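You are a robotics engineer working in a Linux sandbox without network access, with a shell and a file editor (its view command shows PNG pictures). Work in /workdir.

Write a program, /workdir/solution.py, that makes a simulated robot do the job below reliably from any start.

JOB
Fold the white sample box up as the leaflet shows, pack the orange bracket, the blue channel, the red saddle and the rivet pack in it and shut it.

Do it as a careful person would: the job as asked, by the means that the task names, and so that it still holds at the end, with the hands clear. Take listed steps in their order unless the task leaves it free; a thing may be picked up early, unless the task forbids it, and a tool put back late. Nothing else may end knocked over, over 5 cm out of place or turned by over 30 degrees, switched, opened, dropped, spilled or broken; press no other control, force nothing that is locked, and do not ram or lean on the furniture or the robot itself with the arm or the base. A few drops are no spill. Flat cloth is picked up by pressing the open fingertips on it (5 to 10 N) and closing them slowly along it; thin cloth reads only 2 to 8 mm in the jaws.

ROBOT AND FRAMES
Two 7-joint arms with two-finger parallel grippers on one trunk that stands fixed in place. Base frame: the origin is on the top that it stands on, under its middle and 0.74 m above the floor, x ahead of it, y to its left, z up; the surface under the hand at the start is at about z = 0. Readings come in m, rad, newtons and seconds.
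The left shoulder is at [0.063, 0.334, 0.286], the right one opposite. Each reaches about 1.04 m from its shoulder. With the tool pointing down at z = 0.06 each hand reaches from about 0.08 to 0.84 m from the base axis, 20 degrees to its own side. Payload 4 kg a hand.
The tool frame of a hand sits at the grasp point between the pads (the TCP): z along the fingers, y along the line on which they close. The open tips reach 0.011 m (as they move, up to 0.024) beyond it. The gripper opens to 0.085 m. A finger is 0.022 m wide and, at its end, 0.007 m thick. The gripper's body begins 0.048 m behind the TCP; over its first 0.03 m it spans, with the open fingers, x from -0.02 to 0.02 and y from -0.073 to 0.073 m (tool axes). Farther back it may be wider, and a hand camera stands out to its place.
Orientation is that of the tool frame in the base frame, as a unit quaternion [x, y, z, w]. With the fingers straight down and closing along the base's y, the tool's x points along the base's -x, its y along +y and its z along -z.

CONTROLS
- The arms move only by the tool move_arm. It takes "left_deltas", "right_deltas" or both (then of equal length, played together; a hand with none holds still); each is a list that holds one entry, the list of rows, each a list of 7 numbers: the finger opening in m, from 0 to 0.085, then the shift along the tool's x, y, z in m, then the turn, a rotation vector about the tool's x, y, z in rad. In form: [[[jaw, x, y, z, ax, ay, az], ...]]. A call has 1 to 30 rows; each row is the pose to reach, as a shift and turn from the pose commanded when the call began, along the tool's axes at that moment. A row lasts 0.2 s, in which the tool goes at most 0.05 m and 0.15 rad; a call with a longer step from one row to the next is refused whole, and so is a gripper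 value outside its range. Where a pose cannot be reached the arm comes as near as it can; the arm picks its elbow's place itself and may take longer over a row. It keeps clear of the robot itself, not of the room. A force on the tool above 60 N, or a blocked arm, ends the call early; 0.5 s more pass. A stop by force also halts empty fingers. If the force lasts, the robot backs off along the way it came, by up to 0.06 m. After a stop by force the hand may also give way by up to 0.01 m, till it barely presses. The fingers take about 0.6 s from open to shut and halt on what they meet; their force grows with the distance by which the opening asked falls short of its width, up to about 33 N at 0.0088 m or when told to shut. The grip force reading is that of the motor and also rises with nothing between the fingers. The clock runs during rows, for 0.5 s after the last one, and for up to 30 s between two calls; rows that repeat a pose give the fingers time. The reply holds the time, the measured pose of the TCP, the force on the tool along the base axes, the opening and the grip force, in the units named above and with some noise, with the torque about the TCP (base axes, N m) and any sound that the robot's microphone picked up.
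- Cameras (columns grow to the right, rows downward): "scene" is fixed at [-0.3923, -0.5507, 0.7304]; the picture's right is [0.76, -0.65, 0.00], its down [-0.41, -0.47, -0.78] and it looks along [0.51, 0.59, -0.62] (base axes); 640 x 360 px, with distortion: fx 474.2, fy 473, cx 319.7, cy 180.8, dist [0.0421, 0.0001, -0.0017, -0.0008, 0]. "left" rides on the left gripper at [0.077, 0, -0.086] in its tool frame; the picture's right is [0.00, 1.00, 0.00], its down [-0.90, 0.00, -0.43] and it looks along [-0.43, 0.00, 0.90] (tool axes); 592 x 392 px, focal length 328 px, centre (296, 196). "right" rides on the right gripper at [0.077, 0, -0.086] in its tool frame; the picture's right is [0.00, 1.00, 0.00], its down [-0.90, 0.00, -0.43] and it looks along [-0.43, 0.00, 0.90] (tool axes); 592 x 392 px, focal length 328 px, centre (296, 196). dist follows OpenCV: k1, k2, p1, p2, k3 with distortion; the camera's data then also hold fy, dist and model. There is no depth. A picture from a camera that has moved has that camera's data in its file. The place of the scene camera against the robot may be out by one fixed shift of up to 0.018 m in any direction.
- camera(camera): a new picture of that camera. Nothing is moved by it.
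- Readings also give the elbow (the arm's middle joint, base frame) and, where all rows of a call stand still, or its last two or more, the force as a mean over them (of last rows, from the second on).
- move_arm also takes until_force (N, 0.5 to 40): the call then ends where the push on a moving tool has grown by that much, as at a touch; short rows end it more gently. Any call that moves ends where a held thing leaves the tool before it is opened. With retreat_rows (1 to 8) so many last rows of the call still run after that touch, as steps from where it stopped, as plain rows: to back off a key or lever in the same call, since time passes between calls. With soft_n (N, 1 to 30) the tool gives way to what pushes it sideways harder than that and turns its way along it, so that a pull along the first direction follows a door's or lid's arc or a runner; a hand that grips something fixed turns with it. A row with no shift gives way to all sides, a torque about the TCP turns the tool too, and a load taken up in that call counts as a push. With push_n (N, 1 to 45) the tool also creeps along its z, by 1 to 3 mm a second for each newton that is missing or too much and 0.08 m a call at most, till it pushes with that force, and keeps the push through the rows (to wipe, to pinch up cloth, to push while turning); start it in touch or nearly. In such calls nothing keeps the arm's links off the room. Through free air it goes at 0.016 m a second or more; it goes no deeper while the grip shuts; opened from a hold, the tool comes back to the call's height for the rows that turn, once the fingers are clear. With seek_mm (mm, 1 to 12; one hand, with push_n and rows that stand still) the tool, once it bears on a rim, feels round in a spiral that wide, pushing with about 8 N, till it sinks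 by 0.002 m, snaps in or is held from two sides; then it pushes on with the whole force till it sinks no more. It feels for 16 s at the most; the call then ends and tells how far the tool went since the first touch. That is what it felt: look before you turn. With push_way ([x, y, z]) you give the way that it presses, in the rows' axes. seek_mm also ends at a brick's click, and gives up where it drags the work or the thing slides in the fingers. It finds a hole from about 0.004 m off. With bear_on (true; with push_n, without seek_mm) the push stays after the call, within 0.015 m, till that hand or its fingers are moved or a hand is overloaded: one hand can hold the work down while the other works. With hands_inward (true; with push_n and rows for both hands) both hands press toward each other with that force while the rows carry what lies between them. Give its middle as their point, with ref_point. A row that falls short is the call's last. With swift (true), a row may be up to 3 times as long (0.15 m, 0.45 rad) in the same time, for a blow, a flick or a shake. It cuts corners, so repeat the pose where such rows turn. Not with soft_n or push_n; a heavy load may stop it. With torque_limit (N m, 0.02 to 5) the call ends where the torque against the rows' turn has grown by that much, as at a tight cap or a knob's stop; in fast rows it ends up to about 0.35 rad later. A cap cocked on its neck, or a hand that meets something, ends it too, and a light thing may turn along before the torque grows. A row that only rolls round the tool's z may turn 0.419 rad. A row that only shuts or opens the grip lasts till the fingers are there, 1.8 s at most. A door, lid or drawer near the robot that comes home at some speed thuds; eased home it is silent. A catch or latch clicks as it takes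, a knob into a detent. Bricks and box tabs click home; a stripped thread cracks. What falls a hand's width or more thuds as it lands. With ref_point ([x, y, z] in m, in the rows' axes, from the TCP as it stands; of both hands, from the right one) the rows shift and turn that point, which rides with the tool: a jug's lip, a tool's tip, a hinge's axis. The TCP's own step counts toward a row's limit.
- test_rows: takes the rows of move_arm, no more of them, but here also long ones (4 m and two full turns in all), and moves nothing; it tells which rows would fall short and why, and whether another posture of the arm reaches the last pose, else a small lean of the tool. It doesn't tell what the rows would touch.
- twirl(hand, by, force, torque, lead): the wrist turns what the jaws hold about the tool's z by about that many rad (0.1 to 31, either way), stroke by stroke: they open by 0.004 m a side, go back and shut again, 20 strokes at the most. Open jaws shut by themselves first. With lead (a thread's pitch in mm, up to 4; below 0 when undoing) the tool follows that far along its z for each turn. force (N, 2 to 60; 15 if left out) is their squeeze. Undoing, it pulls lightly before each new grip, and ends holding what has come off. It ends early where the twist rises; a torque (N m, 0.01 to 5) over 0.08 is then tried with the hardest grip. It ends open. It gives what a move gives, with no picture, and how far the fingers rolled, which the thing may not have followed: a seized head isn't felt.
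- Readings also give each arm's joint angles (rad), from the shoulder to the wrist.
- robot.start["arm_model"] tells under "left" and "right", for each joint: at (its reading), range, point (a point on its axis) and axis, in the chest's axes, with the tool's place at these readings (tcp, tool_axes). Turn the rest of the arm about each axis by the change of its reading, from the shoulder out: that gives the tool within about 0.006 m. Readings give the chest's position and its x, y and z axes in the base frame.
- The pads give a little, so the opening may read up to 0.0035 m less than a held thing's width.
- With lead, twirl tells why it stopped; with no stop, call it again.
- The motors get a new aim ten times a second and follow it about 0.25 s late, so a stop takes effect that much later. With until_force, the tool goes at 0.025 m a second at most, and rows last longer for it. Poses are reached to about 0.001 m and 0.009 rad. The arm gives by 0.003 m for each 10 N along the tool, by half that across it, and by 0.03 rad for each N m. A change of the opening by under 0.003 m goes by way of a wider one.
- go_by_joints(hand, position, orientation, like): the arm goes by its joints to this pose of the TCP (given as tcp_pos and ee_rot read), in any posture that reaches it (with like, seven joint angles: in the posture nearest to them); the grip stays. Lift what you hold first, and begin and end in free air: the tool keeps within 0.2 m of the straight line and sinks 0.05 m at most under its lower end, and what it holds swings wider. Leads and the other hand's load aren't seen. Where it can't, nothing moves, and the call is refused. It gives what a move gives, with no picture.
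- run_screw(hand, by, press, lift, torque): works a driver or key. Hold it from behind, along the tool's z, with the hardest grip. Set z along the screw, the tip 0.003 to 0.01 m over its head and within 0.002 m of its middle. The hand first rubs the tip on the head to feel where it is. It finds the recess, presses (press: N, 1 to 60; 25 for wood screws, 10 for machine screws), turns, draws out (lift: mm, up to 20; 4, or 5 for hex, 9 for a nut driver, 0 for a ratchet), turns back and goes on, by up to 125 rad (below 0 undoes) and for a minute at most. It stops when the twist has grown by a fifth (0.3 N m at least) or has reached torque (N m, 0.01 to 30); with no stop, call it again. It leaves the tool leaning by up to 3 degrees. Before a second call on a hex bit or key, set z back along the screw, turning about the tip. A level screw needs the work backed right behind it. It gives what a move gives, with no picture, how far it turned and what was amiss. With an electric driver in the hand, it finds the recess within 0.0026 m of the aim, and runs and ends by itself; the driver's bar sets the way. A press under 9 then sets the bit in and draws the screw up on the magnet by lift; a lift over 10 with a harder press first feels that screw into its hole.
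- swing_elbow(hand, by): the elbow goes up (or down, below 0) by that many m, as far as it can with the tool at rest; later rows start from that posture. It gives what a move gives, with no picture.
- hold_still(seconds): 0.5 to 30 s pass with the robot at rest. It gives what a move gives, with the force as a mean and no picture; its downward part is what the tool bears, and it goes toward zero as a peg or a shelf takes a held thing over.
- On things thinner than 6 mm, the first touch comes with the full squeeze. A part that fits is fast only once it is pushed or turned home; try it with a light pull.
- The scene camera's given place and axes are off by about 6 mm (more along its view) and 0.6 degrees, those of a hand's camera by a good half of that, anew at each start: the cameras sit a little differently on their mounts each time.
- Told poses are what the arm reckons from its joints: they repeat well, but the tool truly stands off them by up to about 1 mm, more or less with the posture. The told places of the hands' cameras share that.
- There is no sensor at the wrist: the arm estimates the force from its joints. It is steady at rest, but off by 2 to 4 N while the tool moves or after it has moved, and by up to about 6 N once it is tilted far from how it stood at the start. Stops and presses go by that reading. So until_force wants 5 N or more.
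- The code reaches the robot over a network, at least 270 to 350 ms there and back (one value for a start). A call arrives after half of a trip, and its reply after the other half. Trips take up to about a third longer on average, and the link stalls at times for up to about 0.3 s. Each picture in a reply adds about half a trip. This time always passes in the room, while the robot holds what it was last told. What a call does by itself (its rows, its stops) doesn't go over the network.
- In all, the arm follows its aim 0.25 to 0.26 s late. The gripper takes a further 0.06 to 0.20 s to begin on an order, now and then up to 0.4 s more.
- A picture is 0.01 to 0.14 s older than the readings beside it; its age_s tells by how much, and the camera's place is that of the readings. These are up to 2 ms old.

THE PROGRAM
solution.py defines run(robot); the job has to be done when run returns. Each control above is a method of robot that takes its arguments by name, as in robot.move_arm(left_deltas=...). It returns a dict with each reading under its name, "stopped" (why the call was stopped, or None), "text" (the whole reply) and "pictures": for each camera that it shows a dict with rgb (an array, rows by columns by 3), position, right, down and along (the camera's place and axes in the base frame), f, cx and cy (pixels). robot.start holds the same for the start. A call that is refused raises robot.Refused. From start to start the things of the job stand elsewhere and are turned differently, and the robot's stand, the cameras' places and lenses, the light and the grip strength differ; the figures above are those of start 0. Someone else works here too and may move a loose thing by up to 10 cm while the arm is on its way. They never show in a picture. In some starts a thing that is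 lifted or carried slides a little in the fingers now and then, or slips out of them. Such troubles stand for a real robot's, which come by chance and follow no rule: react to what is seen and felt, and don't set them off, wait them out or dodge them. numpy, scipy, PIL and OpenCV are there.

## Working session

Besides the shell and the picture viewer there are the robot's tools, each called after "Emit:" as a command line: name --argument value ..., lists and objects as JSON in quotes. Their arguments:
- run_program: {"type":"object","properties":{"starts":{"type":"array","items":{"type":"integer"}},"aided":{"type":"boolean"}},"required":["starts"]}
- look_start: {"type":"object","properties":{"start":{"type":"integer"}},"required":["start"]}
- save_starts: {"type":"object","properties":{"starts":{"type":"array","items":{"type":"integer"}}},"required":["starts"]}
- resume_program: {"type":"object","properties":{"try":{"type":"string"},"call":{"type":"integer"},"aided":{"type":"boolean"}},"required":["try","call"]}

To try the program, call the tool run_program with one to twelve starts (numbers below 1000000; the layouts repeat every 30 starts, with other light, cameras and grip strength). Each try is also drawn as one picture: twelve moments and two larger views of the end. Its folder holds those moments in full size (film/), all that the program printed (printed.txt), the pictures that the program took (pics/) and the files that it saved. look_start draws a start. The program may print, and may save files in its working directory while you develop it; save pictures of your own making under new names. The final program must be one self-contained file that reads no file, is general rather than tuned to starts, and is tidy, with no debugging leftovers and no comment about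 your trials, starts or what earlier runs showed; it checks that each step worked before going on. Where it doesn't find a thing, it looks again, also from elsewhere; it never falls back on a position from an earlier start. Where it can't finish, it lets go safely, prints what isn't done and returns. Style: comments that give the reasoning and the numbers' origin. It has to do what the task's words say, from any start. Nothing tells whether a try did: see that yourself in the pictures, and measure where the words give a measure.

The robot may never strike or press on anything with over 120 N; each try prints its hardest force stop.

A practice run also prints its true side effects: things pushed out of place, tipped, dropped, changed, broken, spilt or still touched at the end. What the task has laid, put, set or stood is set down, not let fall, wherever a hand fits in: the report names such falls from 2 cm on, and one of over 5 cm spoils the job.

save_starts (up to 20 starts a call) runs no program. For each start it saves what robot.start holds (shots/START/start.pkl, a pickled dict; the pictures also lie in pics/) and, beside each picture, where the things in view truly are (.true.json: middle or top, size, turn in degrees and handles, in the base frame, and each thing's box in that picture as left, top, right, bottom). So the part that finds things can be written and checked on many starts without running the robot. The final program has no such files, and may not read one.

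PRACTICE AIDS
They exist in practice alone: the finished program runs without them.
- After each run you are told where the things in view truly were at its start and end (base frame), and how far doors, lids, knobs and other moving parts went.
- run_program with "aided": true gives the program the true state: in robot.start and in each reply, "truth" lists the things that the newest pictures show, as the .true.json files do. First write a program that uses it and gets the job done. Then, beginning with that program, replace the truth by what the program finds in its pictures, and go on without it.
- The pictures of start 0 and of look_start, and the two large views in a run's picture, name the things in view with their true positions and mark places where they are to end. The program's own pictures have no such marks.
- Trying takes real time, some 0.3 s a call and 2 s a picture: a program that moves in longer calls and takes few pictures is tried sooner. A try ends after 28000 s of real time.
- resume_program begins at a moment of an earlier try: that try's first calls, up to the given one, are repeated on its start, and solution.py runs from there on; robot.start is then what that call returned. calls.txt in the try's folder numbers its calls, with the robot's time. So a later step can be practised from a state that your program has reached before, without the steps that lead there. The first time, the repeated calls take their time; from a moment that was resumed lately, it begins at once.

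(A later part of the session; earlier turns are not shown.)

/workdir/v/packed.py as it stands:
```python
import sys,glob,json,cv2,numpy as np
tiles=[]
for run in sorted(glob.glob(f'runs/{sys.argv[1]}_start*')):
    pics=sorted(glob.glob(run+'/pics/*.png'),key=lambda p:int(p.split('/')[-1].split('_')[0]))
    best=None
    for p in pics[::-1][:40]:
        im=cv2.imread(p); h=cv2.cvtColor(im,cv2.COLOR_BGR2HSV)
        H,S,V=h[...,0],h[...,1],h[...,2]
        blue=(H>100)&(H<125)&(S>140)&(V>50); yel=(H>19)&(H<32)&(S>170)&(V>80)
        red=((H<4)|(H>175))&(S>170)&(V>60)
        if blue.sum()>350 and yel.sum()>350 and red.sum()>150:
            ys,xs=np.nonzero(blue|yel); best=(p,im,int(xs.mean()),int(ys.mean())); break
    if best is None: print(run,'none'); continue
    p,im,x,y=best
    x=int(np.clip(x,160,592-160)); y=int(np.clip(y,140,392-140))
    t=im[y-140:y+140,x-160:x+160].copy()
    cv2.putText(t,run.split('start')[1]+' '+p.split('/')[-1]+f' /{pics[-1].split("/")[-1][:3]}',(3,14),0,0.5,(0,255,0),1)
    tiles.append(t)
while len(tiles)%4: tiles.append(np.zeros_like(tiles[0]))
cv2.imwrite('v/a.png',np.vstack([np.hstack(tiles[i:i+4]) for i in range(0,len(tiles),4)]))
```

View /workdir/v/b.png

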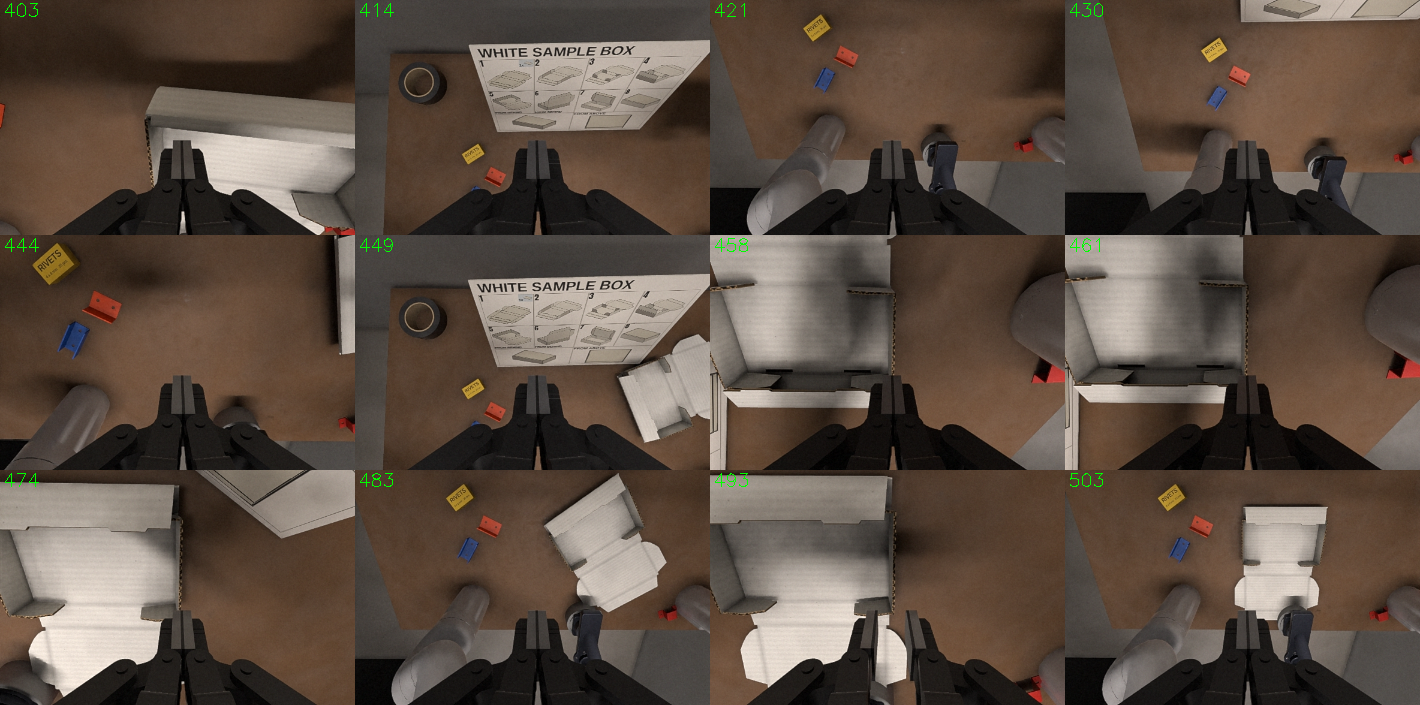

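Emit:
run_program --starts '[183,190,191,192,196,198,199,203,206,211]'

```text
start 183: the program ran to its end; ended at 1138 s after 423 calls; force stops 0; side effects: none; picture: runs/098_start183/film.png
truly, at the start (base frame, m): white sample box middle [0.256, -0.02, 0.002], turned 83.0 degrees; white sample box inside top [0.254, -0.02, 0.003], turned 83.0 degrees; blue channel middle [0.055, -0.24, 0.012], turned -4.0 degrees; red saddle middle [0.157, 0.201, 0.012], turned -139.0 degrees; rivet pack middle [0.337, -0.237, 0.012], turned 158.0 degrees; white sample box inner wall middle [0.379, -0.036, 0.002], turned to 0.0 degrees (shut 90.0, open 0.0); white sample box wall top middle [0.357, -0.033, 0.002], turned to -0.0 degrees (shut 90.0, open 0.0); white sample box front wall middle [0.334, -0.03, 0.002], turned to -0.0 degrees (shut 90.0, open 0.0); white sample box right front ear middle [0.35, 0.085, 0.002], turned to 0.0 degrees (shut 90.0, open 0.0); white sample box left front ear middle [0.32, -0.145, 0.002], turned to 0.0 degrees (shut 90.0, open 0.0); white sample box right side middle [0.271, 0.095, 0.002], turned to 0.0 degrees (shut 90.0, open 0.0); white sample box left side middle [0.241, -0.135, 0.002], turned to 0.0 degrees (shut 90.0, open 0.0); white sample box back wall middle [0.178, -0.01, 0.002], turned to -0.0 degrees (shut 90.0, open 0.0); white sample box right back ear middle [0.193, 0.105, 0.002], turned to 0.0 degrees (shut 90.0, open 0.0); white sample box left back ear middle [0.163, -0.125, 0.002], turned to 0.0 degrees (shut 90.0, open 0.0); white sample box lid middle [0.105, 0.0, 0.002], turned to -0.0 degrees (shut 90.0, open 0.0)
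truly, at the end (base frame, m): white sample box inside top [0.22, -0.083, 0.003], turned 15.0 degrees; white sample box wall top middle [0.235, -0.138, 0.041], turned to 87.1 degrees (shut 90.0, open 0.0); white sample box front wall middle [0.236, -0.142, 0.021], turned to 89.2 degrees (shut 90.0, open 0.0); white sample box inner wall middle [0.234, -0.135, 0.022], turned to 91.8 degrees (shut 90.0, open 0.0); white sample box lid flap middle [0.233, -0.131, 0.021], turned to 87.5 degrees (shut 90.0, open 0.0); white sample box right lid wing middle [0.308, -0.057, 0.024], turned to 90.6 degrees (shut 90.0, open 0.0); white sample box right side middle [0.314, -0.059, 0.021], turned to 89.3 degrees (shut 90.0, open 0.0); white sample box lid middle [0.219, -0.079, 0.038], turned to 92.6 degrees (shut 90.0, open 0.0); white sample box back wall middle [0.205, -0.027, 0.021], turned to 89.7 degrees (shut 90.0, open 0.0); white sample box left side middle [0.127, -0.109, 0.021], turned to 89.2 degrees (shut 90.0, open 0.0)
truly, parts that move: white sample box inner wall turns from 90 (shut) to 0 (open) degrees: 0 at the start, 0 to 123.4 on the way, 91.8 at the end; white sample box wall top turns from 90 (shut) to 0 (open) degrees: -0 at the start, -0 to 90 on the way, 87.1 at the end; white sample box front wall turns from 90 (shut) to 0 (open) degrees: -0 at the start, -0 to 90.7 on the way, 89.2 at the end; white sample box right front ear turns from 90 (shut) to 0 (open) degrees: 0 at the start, -41.1 to 155.7 on the way, 89.5 at the end; white sample box left front ear turns from 90 (shut) to 0 (open) degrees: 0 at the start, -38.9 to 147.7 on the way, 89.5 at the end; white sample box right side turns from 90 (shut) to 0 (open) degrees: 0 at the start, 0 to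 149.3 on the way, 89.3 at the end; white sample box left side turns from 90 (shut) to 0 (open) degrees: 0 at the start, 0 to 148.9 on the way, 89.2 at the end; white sample box back wall turns from 90 (shut) to 0 (open) degrees: -0 at the start, -0.6 to 90.7 on the way, 89.7 at the end
The box is folded, packed and shut.

start 190: the program ran to its end; ended at 2701 s after 860 calls; force stops 0; side effects: none; picture: runs/098_start190/film.png
truly, at the start (base frame, m): white sample box middle [0.163, -0.055, 0.002], turned -77.0 degrees; white sample box inside top [0.164, -0.054, 0.003], turned -77.0 degrees; blue channel middle [0.276, 0.199, 0.012], turned -124.0 degrees; red saddle middle [0.118, -0.228, 0.012], turned -111.0 degrees; rivet pack middle [0.298, 0.352, 0.012], turned 84.0 degrees; leaflet middle [0.506, -0.095, 0.133], turned -87.0 degrees; duct tape middle [0.54, 0.47, 0.024], turned -90.0 degrees; white sample box lid flap middle [0.378, -0.005, 0.002], turned to 0.0 degrees (shut 90.0, open 0.0); white sample box right lid wing middle [0.337, -0.124, 0.002], turned to 0.0 degrees (shut 90.0, open 0.0); white sample box lid middle [0.311, -0.021, 0.002], turned to -0.0 degrees (shut 90.0, open 0.0); white sample box right back ear middle [0.264, -0.15, 0.002], turned to 0.0 degrees (shut 90.0, open 0.0); white sample box back wall middle [0.239, -0.037, 0.002], turned to -0.0 degrees (shut 90.0, open 0.0); white sample box left lid wing middle [0.29, 0.083, 0.002], turned to 0.0 degrees (shut 90.0, open 0.0); white sample box right side middle [0.188, -0.168, 0.002], turned to 0.0 degrees (shut 90.0, open 0.0); white sample box left back ear middle [0.213, 0.076, 0.002], turned to 0.0 degrees (shut 90.0, open 0.0)
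truly, at the end (base frame, m): white sample box middle [0.229, 0.098, 0.002], turned 115.0 degrees; orange bracket middle [0.181, 0.324, 0.014], turned -111.0 degrees; white sample box inside top [0.227, 0.097, 0.003], turned 115.0 degrees; blue channel middle [0.373, 0.293, 0.012], turned -123.0 degrees; red saddle middle [0.213, -0.315, 0.012], turned -111.0 degrees; rivet pack middle [0.298, 0.352, 0.012], turned 84.0 degrees; white sample box inner wall middle [0.327, 0.143, 0.04], turned to 31.7 degrees (shut 90.0, open 0.0); leaflet middle [0.506, -0.095, 0.133], turned -87.0 degrees; white sample box wall top middle [0.317, 0.138, 0.021], turned to 3.5 degrees (shut 90.0, open 0.0); white sample box right front ear middle [0.249, 0.189, 0.024], turned to 87.8 degrees (shut 90.0, open 0.0); white sample box front wall middle [0.298, 0.13, 0.011], turned to 27.1 degrees (shut 90.0, open 0.0); white sample box left front ear middle [0.313, 0.054, 0.024], turned to 84.6 degrees (shut 90.0, open 0.0); white sample box right side middle [0.187, 0.187, 0.021], turned to 83.3 degrees (shut 90.0, open 0.0); white sample box left side middle [0.271, 0.008, 0.021], turned to 83.5 degrees (shut 90.0, open 0.0); white sample box right back ear middle [0.144, 0.143, 0.023], turned to 85.1 degrees (shut 90.0, open 0.0); white sample box left back ear middle [0.21, 0.004, 0.023], turned to 87.9 degrees (shut 90.0, open 0.0)
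truly, parts that move: white sample box lid flap turns from 90 (shut) to 0 (open) degrees: 0 at the start, 0 to 0 on the way, -0 at the end; white sample box right lid wing turns from 90 (shut) to 0 (open) degrees: 0 at the start, -0.1 to 0 on the way, 0 at the end; white sample box lid turns from 90 (shut) to 0 (open) degrees: -0 at the start, -0.1 to 0.2 on the way, -0 at the end; white sample box right back ear turns from 90 (shut) to 0 (open) degrees: 0 at the start, -37.4 to 150.7 on the way, 85.1 at the end; white sample box back wall turns from 90 (shut) to 0 (open) degrees: -0 at the start, -0.2 to 0.3 on the way, 0 at the end; white sample box left lid wing turns from 90 (shut) to 0 (open) degrees: 0 at the start, 0 to 0.1 on the way, 0 at the end; white sample box right side turns from 90 (shut) to 0 (open) degrees: 0 at the start, -0.1 to 148.6 on the way, 83.3 at the end; white sample box left back ear turns from 90 (shut) to 0 (open) degrees: 0 at the start, -36.6 to 155.7 on the way, 87.9 at the end
Broke off a try: the inner wall slipped off the fingers
Broke off a try: the inner wall slipped off the fingers
Broke off a try: the inner wall slipped off the fingers
Broke off a try: the inner wall slipped off the fingers
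Broke off a try: the inner wall slipped off the fingers
Broke off a try: the inner wall slipped off the fingers
Broke off a try: the inner wall slipped off the fingers
Trouble: the inner wall's tabs do not lock
Broke off a try: the inner wall slipped off the fingers
Broke off a try: the inner wall slipped off the fingers
Broke off a try: the inner wall slipped off the fingers
Broke off a try: the inner wall slipped off the fingers
Broke off a try: the inner wall slipped off the fingers
Broke off a try: the inner wall slipped off the fingers
Broke off a try: the inner wall slipped off the fingers
Broke off a try: the inner wall slipped off the fingers
Trouble: the inner wall's tabs do not lock
Broke off a try: the inner wall slipped off the fingers
Broke off a try: the inner wall slipped off the fingers
Broke off a try: the inner wall slipped off the fingers
Broke off a try: the inner wall slipped off the fingers
Broke off a try: the inner wall slipped off the fingers
Broke off a try: the inner wall slipped off the fingers
Broke off a try: the inner wall slipped off the fingers
Broke off a try: the inner wall slipped off the fingers
Trouble: the inner wall's tabs do not lock
Not done: front wall rolled in, back wall up, wings and flap in, parts packed, lid shut

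start 191: the program ran to its end; ended at 1646 s after 578 calls; force stops 0; side effects: none; picture: runs/098_start191/film.png
truly, at the start (base frame, m): white sample box middle [0.139, -0.023, 0.002], turned -82.0 degrees; orange bracket middle [0.193, 0.386, 0.014], turned 64.0 degrees; white sample box inside top [0.14, -0.022, 0.003], turned -82.0 degrees; blue channel middle [0.098, 0.212, 0.012], turned -117.0 degrees; red saddle middle [0.084, -0.225, 0.012], turned -57.0 degrees; leaflet middle [0.497, -0.08, 0.133], turned -93.0 degrees; duct tape middle [0.54, 0.47, 0.024], turned -90.0 degrees; white sample box lid flap middle [0.358, 0.01, 0.002], turned to 0.0 degrees (shut 90.0, open 0.0); white sample box lid middle [0.289, 0.0, 0.002], turned to -0.0 degrees (shut 90.0, open 0.0); white sample box left lid wing middle [0.276, 0.105, 0.002], turned to 0.0 degrees (shut 90.0, open 0.0); white sample box right lid wing middle [0.307, -0.105, 0.002], turned to 0.0 degrees (shut 90.0, open 0.0); white sample box back wall middle [0.217, -0.011, 0.002], turned to -0.0 degrees (shut 90.0, open 0.0); white sample box left back ear middle [0.199, 0.103, 0.002], turned to 0.0 degrees (shut 90.0, open 0.0); white sample box right back ear middle [0.233, -0.126, 0.002], turned to 0.0 degrees (shut 90.0, open 0.0); white sample box left side middle [0.122, 0.092, 0.002], turned to 0.0 degrees (shut 90.0, open 0.0); white sample box right side middle [0.156, -0.137, 0.002], turned to 0.0 degrees (shut 90.0, open 0.0)
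truly, at the end (base frame, m): white sample box inside top [0.22, -0.083, 0.003], turned 15.0 degrees; leaflet middle [0.497, -0.08, 0.133], turned -93.0 degrees; white sample box wall top middle [0.235, -0.139, 0.041], turned to 87.1 degrees (shut 90.0, open 0.0); white sample box front wall middle [0.236, -0.142, 0.021], turned to 89.2 degrees (shut 90.0, open 0.0); white sample box inner wall middle [0.234, -0.135, 0.022], turned to 91.8 degrees (shut 90.0, open 0.0); white sample box lid flap middle [0.233, -0.132, 0.022], turned to 87.6 degrees (shut 90.0, open 0.0); white sample box right lid wing middle [0.309, -0.058, 0.025], turned to 90.3 degrees (shut 90.0, open 0.0); white sample box right side middle [0.314, -0.06, 0.021], turned to 89.6 degrees (shut 90.0, open 0.0); white sample box lid middle [0.219, -0.079, 0.039], turned to 92.4 degrees (shut 90.0, open 0.0); white sample box back wall middle [0.206, -0.027, 0.021], turned to 89.4 degrees (shut 90.0, open 0.0); white sample box left lid wing middle [0.131, -0.105, 0.025], turned to 90.1 degrees (shut 90.0, open 0.0); white sample box left side middle [0.127, -0.11, 0.021], turned to 89.1 degrees (shut 90.0, open 0.0); duct tape middle [0.54, 0.47, 0.024], turned -90.0 degrees
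truly, parts that move: white sample box lid flap turns from 90 (shut) to 0 (open) degrees: 0 at the start, 0 to 108.8 on the way, 87.6 at the end; white sample box lid turns from 90 (shut) to 0 (open) degrees: -0 at the start, -0.1 to 92.4 on the way, 92.4 at the end; white sample box left lid wing turns from 90 (shut) to 0 (open) degrees: 0 at the start, 0 to 158.3 on the way, 90.1 at the end; white sample box right lid wing turns from 90 (shut) to 0 (open) degrees: 0 at the start, -0.1 to 158.4 on the way, 90.3 at the end; white sample box back wall turns from 90 (shut) to 0 (open) degrees: -0 at the start, -0.3 to 90.7 on the way, 89.4 at the end; white sample box left back ear turns from 90 (shut) to 0 (open) degrees: 0 at the start, -40.8 to 157.4 on the way, 89.4 at the end; white sample box right back ear turns from 90 (shut) to 0 (open) degrees: 0 at the start, -31.9 to 150.1 on the way, 89.5 at the end; white sample box left side turns from 90 (shut) to 0 (open) degrees: 0 at the start, 0 to 149.2 on the way, 89.1 at the end
The box is folded, packed and shut.

start 192: the program ran to its end; ended at 1488 s after 532 calls; force stops 0; side effects: none; picture: runs/098_start192/film.png
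truly, at the start (base frame, m): white sample box middle [0.161, 0.087, 0.002], turned 112.0 degrees; orange bracket middle [0.193, -0.174, 0.014], turned -133.0 degrees; white sample box inside top [0.159, 0.087, 0.003], turned 112.0 degrees; blue channel middle [0.102, -0.129, 0.012], turned -164.0 degrees; rivet pack middle [0.028, -0.234, 0.012], turned -53.0 degrees; white sample box inner wall middle [0.276, 0.134, 0.002], turned to 0.0 degrees (shut 90.0, open 0.0); white sample box left front ear middle [0.278, 0.01, 0.002], turned to 0.0 degrees (shut 90.0, open 0.0); white sample box left side middle [0.204, -0.02, 0.002], turned to 0.0 degrees (shut 90.0, open 0.0); white sample box front wall middle [0.234, 0.117, 0.002], turned to -0.0 degrees (shut 90.0, open 0.0); white sample box left back ear middle [0.132, -0.049, 0.002], turned to 0.0 degrees (shut 90.0, open 0.0)
truly, at the end (base frame, m): white sample box inside top [0.219, -0.082, 0.003], turned 15.0 degrees; white sample box wall top middle [0.234, -0.138, 0.041], turned to 88.8 degrees (shut 90.0, open 0.0); white sample box front wall middle [0.235, -0.141, 0.021], turned to 89.2 degrees (shut 90.0, open 0.0); white sample box inner wall middle [0.233, -0.134, 0.022], turned to 90.1 degrees (shut 90.0, open 0.0); white sample box lid flap middle [0.232, -0.131, 0.021], turned to 87.7 degrees (shut 90.0, open 0.0); white sample box right lid wing middle [0.308, -0.057, 0.024], turned to 90.8 degrees (shut 90.0, open 0.0); white sample box right side middle [0.313, -0.059, 0.021], turned to 89.3 degrees (shut 90.0, open 0.0); white sample box lid middle [0.219, -0.079, 0.039], turned to 92.3 degrees (shut 90.0, open 0.0); white sample box back wall middle [0.205, -0.027, 0.021], turned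 to 89.7 degrees (shut 90.0, open 0.0); white sample box left side middle [0.126, -0.109, 0.021], turned to 89.1 degrees (shut 90.0, open 0.0)
truly, parts that move: white sample box inner wall turns from 90 (shut) to 0 (open) degrees: 0 at the start, -1.4 to 109.2 on the way, 90.1 at the end; white sample box left front ear turns from 90 (shut) to 0 (open) degrees: 0 at the start, -32.4 to 155.8 on the way, 89.5 at the end; white sample box left side turns from 90 (shut) to 0 (open) degrees: 0 at the start, 0 to 147.4 on the way, 89.1 at the end; white sample box front wall turns from 90 (shut) to 0 (open) degrees: -0 at the start, -0.2 to 90.6 on the way, 89.2 at the end; white sample box left back ear turns from 90 (shut) to 0 (open) degrees: 0 at the start, -32.3 to 156.5 on the way, 89.5 at the end; white sample box wall top turns from 90 (shut) to 0 (open) degrees: -0 at the start, -0.7 to 91.1 on the way, 88.8 at the end; white sample box back wall turns from 90 (shut) to 0 (open) degrees: -0 at the start, -0.3 to 90.7 on the way, 89.7 at the end; white sample box lid turns from 90 (shut) to 0 (open) degrees: -0 at the start, -0.1 to 92.3 on the way, 92.3 at the end
Broke off a try: the red saddle is not properly between the fingers
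The box is folded, packed and shut.

start 196: the program ran to its end; ended at 1382 s after 502 calls; force stops 0; side effects: none; picture: runs/098_start196/film.png
truly, at the start (base frame, m): white sample box middle [0.19, 0.05, 0.002], turned 92.0 degrees; orange bracket middle [0.282, -0.323, 0.014], turned 170.0 degrees; white sample box inside top [0.188, 0.05, 0.003], turned 92.0 degrees; blue channel middle [0.252, -0.218, 0.012], turned 64.0 degrees; red saddle middle [0.082, 0.204, 0.012], turned -58.0 degrees; white sample box inner wall middle [0.314, 0.055, 0.002], turned to 0.0 degrees (shut 90.0, open 0.0); white sample box wall top middle [0.291, 0.054, 0.002], turned to -0.0 degrees (shut 90.0, open 0.0); white sample box left front ear middle [0.274, -0.062, 0.002], turned to 0.0 degrees (shut 90.0, open 0.0); white sample box front wall middle [0.269, 0.053, 0.002], turned to -0.0 degrees (shut 90.0, open 0.0); white sample box left side middle [0.194, -0.066, 0.002], turned to 0.0 degrees (shut 90.0, open 0.0); white sample box right front ear middle [0.265, 0.169, 0.002], turned to 0.0 degrees (shut 90.0, open 0.0); white sample box right side middle [0.185, 0.167, 0.002], turned to 0.0 degrees (shut 90.0, open 0.0); white sample box left back ear middle [0.116, -0.068, 0.002], turned to 0.0 degrees (shut 90.0, open 0.0); white sample box back wall middle [0.111, 0.047, 0.002], turned to -0.0 degrees (shut 90.0, open 0.0); white sample box right back ear middle [0.107, 0.163, 0.002], turned to 0.0 degrees (shut 90.0, open 0.0); white sample box left lid wing middle [0.039, -0.062, 0.002], turned to 0.0 degrees (shut 90.0, open 0.0)
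truly, at the end (base frame, m): white sample box inside top [0.221, -0.083, 0.003], turned 15.0 degrees; white sample box wall top middle [0.236, -0.139, 0.041], turned to 87.4 degrees (shut 90.0, open 0.0); white sample box front wall middle [0.237, -0.142, 0.021], turned to 89.2 degrees (shut 90.0, open 0.0); white sample box inner wall middle [0.235, -0.135, 0.022], turned to 91.6 degrees (shut 90.0, open 0.0); white sample box lid flap middle [0.234, -0.132, 0.022], turned to 87.6 degrees (shut 90.0, open 0.0); white sample box right lid wing middle [0.309, -0.058, 0.024], turned to 91.1 degrees (shut 90.0, open 0.0); white sample box right side middle [0.314, -0.06, 0.021], turned to 89.6 degrees (shut 90.0, open 0.0); white sample box lid middle [0.22, -0.08, 0.039], turned to 92.4 degrees (shut 90.0, open 0.0); white sample box back wall middle [0.206, -0.028, 0.021], turned to 89.5 degrees (shut 90.0, open 0.0); white sample box left side middle [0.128, -0.11, 0.021], turned to 89.1 degrees (shut 90.0, open 0.0)
truly, parts that move: white sample box inner wall turns from 90 (shut) to 0 (open) degrees: 0 at the start, 0 to 110.4 on the way, 91.6 at the end; white sample box wall top turns from 90 (shut) to 0 (open) degrees: -0 at the start, -0 to 89.6 on the way, 87.4 at the end; white sample box left front ear turns from 90 (shut) to 0 (open) degrees: 0 at the start, -35.2 to 148.8 on the way, 89.5 at the end; white sample box front wall turns from 90 (shut) to 0 (open) degrees: -0 at the start, -0 to 90.6 on the way, 89.2 at the end; white sample box left side turns from 90 (shut) to 0 (open) degrees: 0 at the start, 0 to 148.2 on the way, 89.1 at the end; white sample box right front ear turns from 90 (shut) to 0 (open) degrees: 0 at the start, -33.5 to 154.8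 on the way, 89.5 at the end; white sample box right side turns from 90 (shut) to 0 (open) degrees: 0 at the start, -0.1 to 147.9 on the way, 89.6 at the end; white sample box left back ear turns from 90 (shut) to 0 (open) degrees: 0 at the start, -35.1 to 156.2 on the way, 89.4 at the end
The box is folded, packed and shut.

start 198: the program ran to its end; ended at 1419 s after 506 calls; force stops 0; side effects: none; picture: runs/098_start198/film.png
truly, at the start (base frame, m): white sample box middle [0.196, 0.081, 0.002], turned 76.0 degrees; orange bracket middle [0.01, -0.22, 0.014], turned 23.0 degrees; white sample box inside top [0.194, 0.082, 0.003], turned 76.0 degrees; blue channel middle [0.14, -0.089, 0.012], turned 153.0 degrees; rivet pack middle [0.022, -0.108, 0.012], turned -123.0 degrees; white sample box inner wall middle [0.316, 0.051, 0.002], turned to 0.0 degrees (shut 90.0, open 0.0); white sample box left front ear middle [0.245, -0.051, 0.002], turned to 0.0 degrees (shut 90.0, open 0.0); white sample box wall top middle [0.295, 0.056, 0.002], turned to -0.0 degrees (shut 90.0, open 0.0); white sample box front wall middle [0.273, 0.062, 0.002], turned to -0.0 degrees (shut 90.0, open 0.0); white sample box left side middle [0.168, -0.032, 0.002], turned to 0.0 degrees (shut 90.0, open 0.0); white sample box right front ear middle [0.302, 0.174, 0.002], turned to 0.0 degrees (shut 90.0, open 0.0); white sample box right side middle [0.224, 0.194, 0.002], turned to 0.0 degrees (shut 90.0, open 0.0); white sample box left back ear middle [0.092, -0.012, 0.002], turned to 0.0 degrees (shut 90.0, open 0.0); white sample box right back ear middle [0.149, 0.212, 0.002], turned to 0.0 degrees (shut 90.0, open 0.0)
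truly, at the end (base frame, m): white sample box middle [0.22, -0.083, 0.002], turned 15.0 degrees; white sample box inside top [0.219, -0.081, 0.003], turned 15.0 degrees; white sample box wall top middle [0.234, -0.137, 0.041], turned to 88.5 degrees (shut 90.0, open 0.0); white sample box front wall middle [0.235, -0.14, 0.021], turned to 89.2 degrees (shut 90.0, open 0.0); white sample box inner wall middle [0.233, -0.133, 0.022], turned to 90.4 degrees (shut 90.0, open 0.0); white sample box lid flap middle [0.232, -0.13, 0.022], turned to 87.7 degrees (shut 90.0, open 0.0); white sample box right lid wing middle [0.307, -0.056, 0.025], turned to 91.3 degrees (shut 90.0, open 0.0); white sample box right side middle [0.313, -0.058, 0.021], turned to 89.3 degrees (shut 90.0, open 0.0); white sample box lid middle [0.218, -0.078, 0.039], turned to 92.4 degrees (shut 90.0, open 0.0); white sample box back wall middle [0.204, -0.026, 0.021], turned to 89.6 degrees (shut 90.0, open 0.0); white sample box left side middle [0.126, -0.108, 0.021], turned to 89.1 degrees (shut 90.0, open 0.0)
truly, parts that move: white sample box inner wall turns from 90 (shut) to 0 (open) degrees: 0 at the start, -1.3 to 109.7 on the way, 90.4 at the end; white sample box left front ear turns from 90 (shut) to 0 (open) degrees: 0 at the start, -37.4 to 148 on the way, 89.5 at the end; white sample box wall top turns from 90 (shut) to 0 (open) degrees: -0 at the start, -0 to 90.9 on the way, 88.5 at the end; white sample box front wall turns from 90 (shut) to 0 (open) degrees: -0 at the start, -0 to 90.6 on the way, 89.2 at the end; white sample box left side turns from 90 (shut) to 0 (open) degrees: 0 at the start, 0 to 148.6 on the way, 89.1 at the end; white sample box right front ear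 turns from 90 (shut) to 0 (open) degrees: 0 at the start, -32.5 to 155.6 on the way, 89.5 at the end; white sample box right side turns from 90 (shut) to 0 (open) degrees: 0 at the start, 0 to 147.6 on the way, 89.3 at the end; white sample box left back ear turns from 90 (shut) to 0 (open) degrees: 0 at the start, -37.3 to 156.4 on the way, 89.5 at the end
The box is folded, packed and shut.

start 199: the program ran to its end; ended at 1559 s after 572 calls; force stops 0; side effects: none; picture: runs/098_start199/film.png
truly, at the start (base frame, m): white sample box middle [0.143, 0.038, 0.002], turned -106.0 degrees; orange bracket middle [0.188, 0.302, 0.014], turned 139.0 degrees; blue channel middle [0.191, 0.194, 0.012], turned 10.0 degrees; red saddle middle [0.208, -0.191, 0.012], turned 135.0 degrees; rivet pack middle [0.003, 0.233, 0.012], turned 17.0 degrees; leaflet middle [0.495, 0.032, 0.133], turned -86.0 degrees; duct tape middle [0.54, 0.47, 0.024], turned -90.0 degrees; white sample box lid flap middle [0.355, -0.024, 0.002], turned to 0.0 degrees (shut 90.0, open 0.0); white sample box left lid wing middle [0.321, 0.097, 0.002], turned to 0.0 degrees (shut 90.0, open 0.0); white sample box lid middle [0.289, -0.005, 0.002], turned to -0.0 degrees (shut 90.0, open 0.0); white sample box left back ear middle [0.25, 0.127, 0.002], turned to 0.0 degrees (shut 90.0, open 0.0); white sample box back wall middle [0.218, 0.016, 0.002], turned to -0.0 degrees (shut 90.0, open 0.0); white sample box right lid wing middle [0.261, -0.107, 0.002], turned to 0.0 degrees (shut 90.0, open 0.0); white sample box left side middle [0.176, 0.15, 0.002], turned to 0.0 degrees (shut 90.0, open 0.0); white sample box right back ear middle [0.185, -0.095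, 0.002], turned to 0.0 degrees (shut 90.0, open 0.0); white sample box right side middle [0.11, -0.073, 0.002], turned to 0.0 degrees (shut 90.0, open 0.0)
truly, at the end (base frame, m): white sample box inside top [0.22, -0.081, 0.003], turned 15.0 degrees; white sample box wall top middle [0.235, -0.137, 0.041], turned to 87.2 degrees (shut 90.0, open 0.0); leaflet middle [0.495, 0.032, 0.133], turned -86.0 degrees; white sample box front wall middle [0.236, -0.14, 0.021], turned to 89.2 degrees (shut 90.0, open 0.0); white sample box inner wall middle [0.234, -0.133, 0.022], turned to 91.8 degrees (shut 90.0, open 0.0); white sample box lid flap middle [0.233, -0.13, 0.022], turned to 87.6 degrees (shut 90.0, open 0.0); white sample box right lid wing middle [0.308, -0.056, 0.024], turned to 91.1 degrees (shut 90.0, open 0.0); white sample box right side middle [0.313, -0.058, 0.021], turned to 89.4 degrees (shut 90.0, open 0.0); white sample box lid middle [0.219, -0.078, 0.039], turned to 92.4 degrees (shut 90.0, open 0.0); white sample box back wall middle [0.205, -0.026, 0.021], turned to 89.6 degrees (shut 90.0, open 0.0); white sample box left lid wing middle [0.131, -0.104, 0.024], turned to 91.2 degrees (shut 90.0, open 0.0); white sample box left side middle [0.127, -0.108, 0.021], turned to 89.1 degrees (shut 90.0, open 0.0); duct tape middle [0.54, 0.47, 0.024], turned -90.0 degrees
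truly, parts that move: white sample box lid flap turns from 90 (shut) to 0 (open) degrees: 0 at the start, 0 to 109 on the way, 87.6 at the end; white sample box left lid wing turns from 90 (shut) to 0 (open) degrees: 0 at the start, -0.1 to 160.7 on the way, 91.2 at the end; white sample box lid turns from 90 (shut) to 0 (open) degrees: -0 at the start, -0.1 to 92.4 on the way, 92.4 at the end; white sample box left back ear turns from 90 (shut) to 0 (open) degrees: 0 at the start, -40.1 to 155.5 on the way, 89.5 at the end; white sample box back wall turns from 90 (shut) to 0 (open) degrees: -0 at the start, -0.5 to 90.7 on the way, 89.6 at the end; white sample box right lid wing turns from 90 (shut) to 0 (open) degrees: 0 at the start, 0 to 160.4 on the way, 91.1 at the end; white sample box left side turns from 90 (shut) to 0 (open) degrees: 0 at the start, 0 to 149.2 on the way, 89.1 at the end; white sample box right back ear turns from 90 (shut) to 0 (open) degrees: 0 at the start, -40 to 156.4 on the way, 89.5 at the end
Broke off a try: a pose is out of reach
The box is folded, packed and shut.

start 203: the program ran to its end; ended at 1589 s after 589 calls; force stops 0; side effects: none; picture: runs/098_start203/film.png
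truly, at the start (base frame, m): white sample box middle [0.149, -0.059, 0.002], turned -88.0 degrees; white sample box inside top [0.151, -0.059, 0.003], turned -88.0 degrees; blue channel middle [0.039, 0.178, 0.012], turned -31.0 degrees; red saddle middle [-0.003, -0.202, 0.012], turned 28.0 degrees; rivet pack middle [0.33, 0.161, 0.012], turned -59.0 degrees; leaflet middle [0.503, 0.05, 0.133], turned -89.0 degrees; white sample box lid flap middle [0.371, -0.052, 0.002], turned to 0.0 degrees (shut 90.0, open 0.0); white sample box lid middle [0.301, -0.054, 0.002], turned to -0.0 degrees (shut 90.0, open 0.0); duct tape middle [0.54, 0.47, 0.024], turned -90.0 degrees; white sample box right lid wing middle [0.308, -0.16, 0.002], turned to 0.0 degrees (shut 90.0, open 0.0); white sample box left lid wing middle [0.3, 0.052, 0.002], turned to 0.0 degrees (shut 90.0, open 0.0); white sample box back wall middle [0.228, -0.057, 0.002], turned to -0.0 degrees (shut 90.0, open 0.0); white sample box right back ear middle [0.231, -0.172, 0.002], turned to 0.0 degrees (shut 90.0, open 0.0); white sample box left back ear middle [0.223, 0.059, 0.002], turned to 0.0 degrees (shut 90.0, open 0.0); white sample box right side middle [0.153, -0.176, 0.002], turned to 0.0 degrees (shut 90.0, open 0.0); white sample box left side middle [0.145, 0.057, 0.002], turned to 0.0 degrees (shut 90.0, open 0.0)
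truly, at the end (base frame, m): white sample box inside top [0.219, -0.082, 0.003], turned 15.0 degrees; white sample box wall top middle [0.233, -0.138, 0.041], turned to 87.2 degrees (shut 90.0, open 0.0); leaflet middle [0.503, 0.05, 0.133], turned -89.0 degrees; white sample box front wall middle [0.234, -0.141, 0.021], turned to 89.2 degrees (shut 90.0, open 0.0); white sample box inner wall middle [0.232, -0.134, 0.022], turned to 91.8 degrees (shut 90.0, open 0.0); white sample box lid flap middle [0.232, -0.131, 0.021], turned to 88.0 degrees (shut 90.0, open 0.0); white sample box right lid wing middle [0.307, -0.057, 0.024], turned to 90.9 degrees (shut 90.0, open 0.0); white sample box right side middle [0.313, -0.059, 0.021], turned to 89.2 degrees (shut 90.0, open 0.0); white sample box lid middle [0.218, -0.079, 0.039], turned to 92.2 degrees (shut 90.0, open 0.0); white sample box back wall middle [0.204, -0.027, 0.021], turned to 90.0 degrees (shut 90.0, open 0.0); white sample box left lid wing middle [0.129, -0.104, 0.024], turned to 90.2 degrees (shut 90.0, open 0.0); white sample box left side middle [0.126, -0.108, 0.021], turned to 89.2 degrees (shut 90.0, open 0.0); duct tape middle [0.54, 0.47, 0.024], turned -90.0 degrees
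truly, parts that move: white sample box lid flap turns from 90 (shut) to 0 (open) degrees: 0 at the start, 0 to 108 on the way, 88 at the end; white sample box lid turns from 90 (shut) to 0 (open) degrees: -0 at the start, -0.1 to 92.2 on the way, 92.2 at the end; white sample box right lid wing turns from 90 (shut) to 0 (open) degrees: 0 at the start, 0 to 160.2 on the way, 90.9 at the end; white sample box left lid wing turns from 90 (shut) to 0 (open) degrees: 0 at the start, 0 to 159.1 on the way, 90.2 at the end; white sample box back wall turns from 90 (shut) to 0 (open) degrees: -0 at the start, -0.4 to 90.7 on the way, 90 at the end; white sample box right back ear turns from 90 (shut) to 0 (open) degrees: 0 at the start, -30.9 to 150 on the way, 89.5 at the end; white sample box left back ear turns from 90 (shut) to 0 (open) degrees: 0 at the start, -33.7 to 156.4 on the way, 89.5 at the end; white sample box right side turns from 90 (shut) to 0 (open) degrees: 0 at the start, -0.1 to 147.2 on the way, 89.2 at the end
The box is folded, packed and shut.

start 206: the program ran to its end; ended at 1367 s after 497 calls; force stops 0; side effects: none; picture: runs/098_start206/film.png
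truly, at the start (base frame, m): white sample box middle [0.2, 0.111, 0.002], turned 99.0 degrees; orange bracket middle [0.14, -0.12, 0.014], turned -83.0 degrees; white sample box inside top [0.198, 0.11, 0.003], turned 99.0 degrees; blue channel middle [0.035, -0.215, 0.012], turned 18.0 degrees; red saddle middle [0.264, 0.354, 0.012], turned 155.0 degrees; rivet pack middle [0.019, -0.102, 0.012], turned 72.0 degrees; white sample box left front ear middle [0.297, 0.009, 0.002], turned to 0.0 degrees (shut 90.0, open 0.0); white sample box right front ear middle [0.261, 0.238, 0.002], turned to 0.0 degrees (shut 90.0, open 0.0); white sample box inner wall middle [0.323, 0.13, 0.002], turned to 0.0 degrees (shut 90.0, open 0.0); white sample box left side middle [0.218, -0.004, 0.002], turned to 0.0 degrees (shut 90.0, open 0.0); white sample box wall top middle [0.301, 0.127, 0.002], turned to -0.0 degrees (shut 90.0, open 0.0); white sample box front wall middle [0.278, 0.123, 0.002], turned to -0.0 degrees (shut 90.0, open 0.0); white sample box right side middle [0.182, 0.225, 0.002], turned to 0.0 degrees (shut 90.0, open 0.0); white sample box left back ear middle [0.141, -0.016, 0.002], turned to 0.0 degrees (shut 90.0, open 0.0); white sample box back wall middle [0.122, 0.098, 0.002], turned to -0.0 degrees (shut 90.0, open 0.0); white sample box right back ear middle [0.105, 0.213, 0.002], turned to 0.0 degrees (shut 90.0, open 0.0)
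truly, at the end (base frame, m): white sample box inside top [0.219, -0.08, 0.003], turned 15.0 degrees; white sample box wall top middle [0.234, -0.136, 0.041], turned to 85.4 degrees (shut 90.0, open 0.0); white sample box front wall middle [0.234, -0.139, 0.021], turned to 89.2 degrees (shut 90.0, open 0.0); white sample box inner wall middle [0.233, -0.133, 0.022], turned to 93.5 degrees (shut 90.0, open 0.0); white sample box lid flap middle [0.232, -0.129, 0.022], turned to 87.1 degrees (shut 90.0, open 0.0); white sample box right lid wing middle [0.307, -0.055, 0.025], turned to 90.9 degrees (shut 90.0, open 0.0); white sample box right side middle [0.313, -0.057, 0.021], turned to 89.4 degrees (shut 90.0, open 0.0); white sample box lid middle [0.218, -0.077, 0.039], turned to 92.8 degrees (shut 90.0, open 0.0); white sample box back wall middle [0.204, -0.025, 0.021], turned to 89.1 degrees (shut 90.0, open 0.0); white sample box left side middle [0.126, -0.107, 0.021], turned to 89.1 degrees (shut 90.0, open 0.0)
truly, parts that move: white sample box left front ear turns from 90 (shut) to 0 (open) degrees: 0 at the start, -31.6 to 148.3 on the way, 89.5 at the end; white sample box right front ear turns from 90 (shut) to 0 (open) degrees: 0 at the start, -32.2 to 155.8 on the way, 89.5 at the end; white sample box inner wall turns from 90 (shut) to 0 (open) degrees: 0 at the start, -1.3 to 122.3 on the way, 93.5 at the end; white sample box left side turns from 90 (shut) to 0 (open) degrees: 0 at the start, 0 to 147.2 on the way, 89.1 at the end; white sample box wall top turns from 90 (shut) to 0 (open) degrees: -0 at the start, -0 to 88.2 on the way, 85.4 at the end; white sample box front wall turns from 90 (shut) to 0 (open) degrees: -0 at the start,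 -0 to 90.7 on the way, 89.2 at the end; white sample box right side turns from 90 (shut) to 0 (open) degrees: 0 at the start, 0 to 147.5 on the way, 89.4 at the end; white sample box left back ear turns from 90 (shut) to 0 (open) degrees: 0 at the start, -31.6 to 156.8 on the way, 89.4 at the end
The box is folded, packed and shut.

start 211: the program ran to its end; ended at 1679 s after 585 calls; force stops 0; side effects: none; picture: runs/098_start211/film.png
truly, at the start (base frame, m): white sample box middle [0.209, -0.003, 0.002], turned 103.0 degrees; orange bracket middle [0.211, -0.195, 0.014], turned 158.0 degrees; white sample box inside top [0.208, -0.003, 0.003], turned 103.0 degrees; blue channel middle [0.173, -0.286, 0.012], turned 67.0 degrees; red saddle middle [0.079, 0.242, 0.012], turned 128.0 degrees; rivet pack middle [0.002, -0.183, 0.012], turned -165.0 degrees; white sample box left front ear middle [0.313, -0.098, 0.002], turned to 0.0 degrees (shut 90.0, open 0.0); white sample box inner wall middle [0.33, 0.025, 0.002], turned to 0.0 degrees (shut 90.0, open 0.0); white sample box wall top middle [0.309, 0.02, 0.002], turned to -0.0 degrees (shut 90.0, open 0.0); white sample box front wall middle [0.286, 0.015, 0.002], turned to -0.0 degrees (shut 90.0, open 0.0); white sample box left side middle [0.235, -0.116, 0.002], turned to 0.0 degrees (shut 90.0, open 0.0)
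truly, at the end (base frame, m): white sample box inside top [0.219, -0.083, 0.003], turned 15.0 degrees; white sample box wall top middle [0.234, -0.139, 0.041], turned to 88.9 degrees (shut 90.0, open 0.0); white sample box front wall middle [0.235, -0.142, 0.021], turned to 89.2 degrees (shut 90.0, open 0.0); white sample box inner wall middle [0.233, -0.135, 0.022], turned to 90.1 degrees (shut 90.0, open 0.0); white sample box lid flap middle [0.232, -0.132, 0.022], turned to 87.9 degrees (shut 90.0, open 0.0); white sample box right lid wing middle [0.308, -0.058, 0.025], turned to 90.9 degrees (shut 90.0, open 0.0); white sample box right side middle [0.313, -0.06, 0.021], turned to 89.5 degrees (shut 90.0, open 0.0); white sample box lid middle [0.218, -0.079, 0.039], turned to 92.1 degrees (shut 90.0, open 0.0); white sample box back wall middle [0.204, -0.027, 0.021], turned to 89.5 degrees (shut 90.0, open 0.0); white sample box left side middle [0.126, -0.109, 0.021], turned to 89.1 degrees (shut 90.0, open 0.0)
truly, parts that move: white sample box left front ear turns from 90 (shut) to 0 (open) degrees: 0 at the start, -35.2 to 147.9 on the way, 89.5 at the end; white sample box inner wall turns from 90 (shut) to 0 (open) degrees: 0 at the start, -1.5 to 109.2 on the way, 90.1 at the end; white sample box wall top turns from 90 (shut) to 0 (open) degrees: -0 at the start, -0 to 91 on the way, 88.9 at the end; white sample box front wall turns from 90 (shut) to 0 (open) degrees: -0 at the start, -0.1 to 90.6 on the way, 89.2 at the end; white sample box left side turns from 90 (shut) to 0 (open) degrees: 0 at the start, 0 to 148.1 on the way, 89.1 at the end; white sample box right front ear turns from 90 (shut) to 0 (open) degrees: 0 at the start, -39.9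 to 156.6 on the way, 89.5 at the end; white sample box right side turns from 90 (shut) to 0 (open) degrees: 0 at the start, 0 to 148.9 on the way, 89.5 at the end; white sample box right back ear turns from 90 (shut) to 0 (open) degrees: 0 at the start, -39.9 to 151.3 on the way, 89.5 at the end
Broke off a try: the rivet pack is not properly between the fingers
The box is folded, packed and shut.
```

```bash
cd /workdir; timeout 60 python3 v/packed.py 098; ls -la solution.py v/a.png; python3 -m py_compile solution.py && echo compiled
```

```text
runs/098_start190 none
-rw-r--r-- 1 agent agent  103337 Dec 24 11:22 solution.py
-rw-r--r-- 1 agent agent 1168819 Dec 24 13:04 v/a.png
compiled
```

View /workdir/v/a.png

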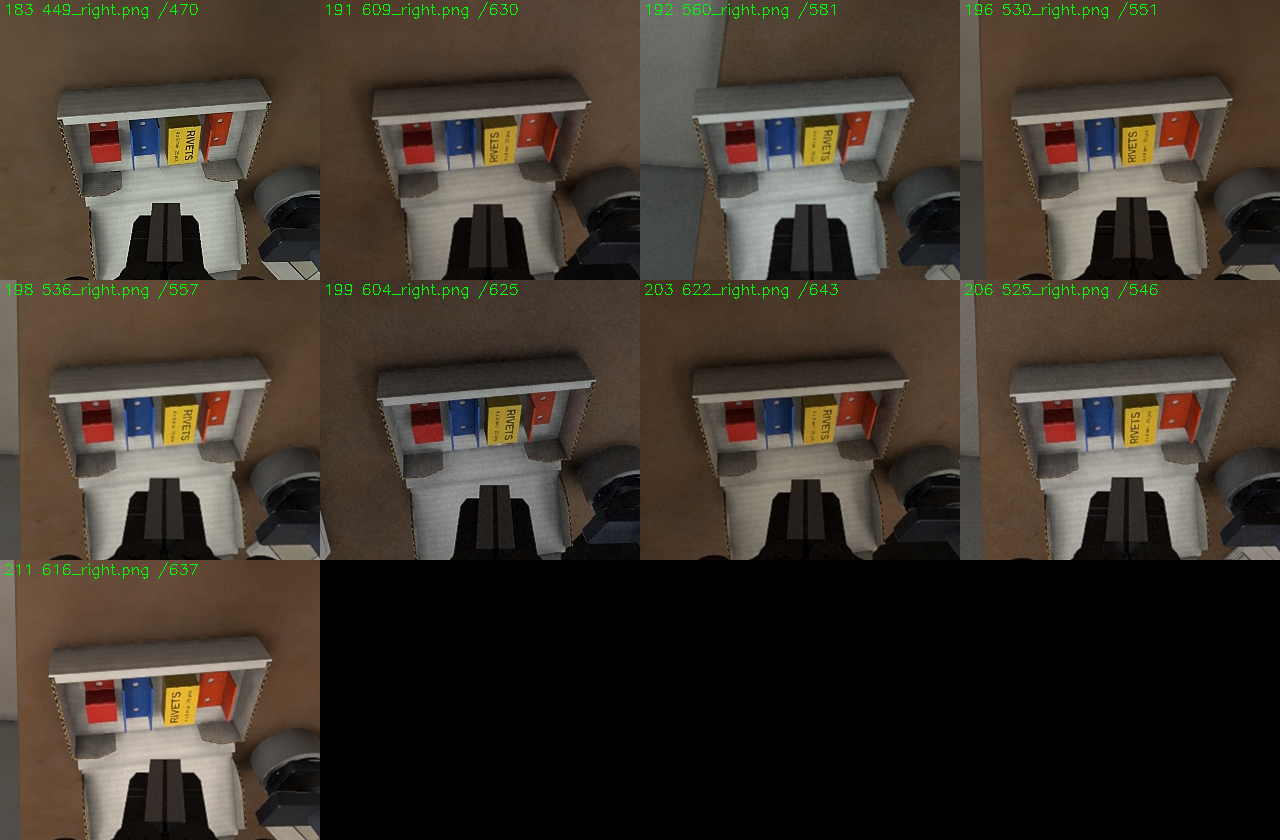

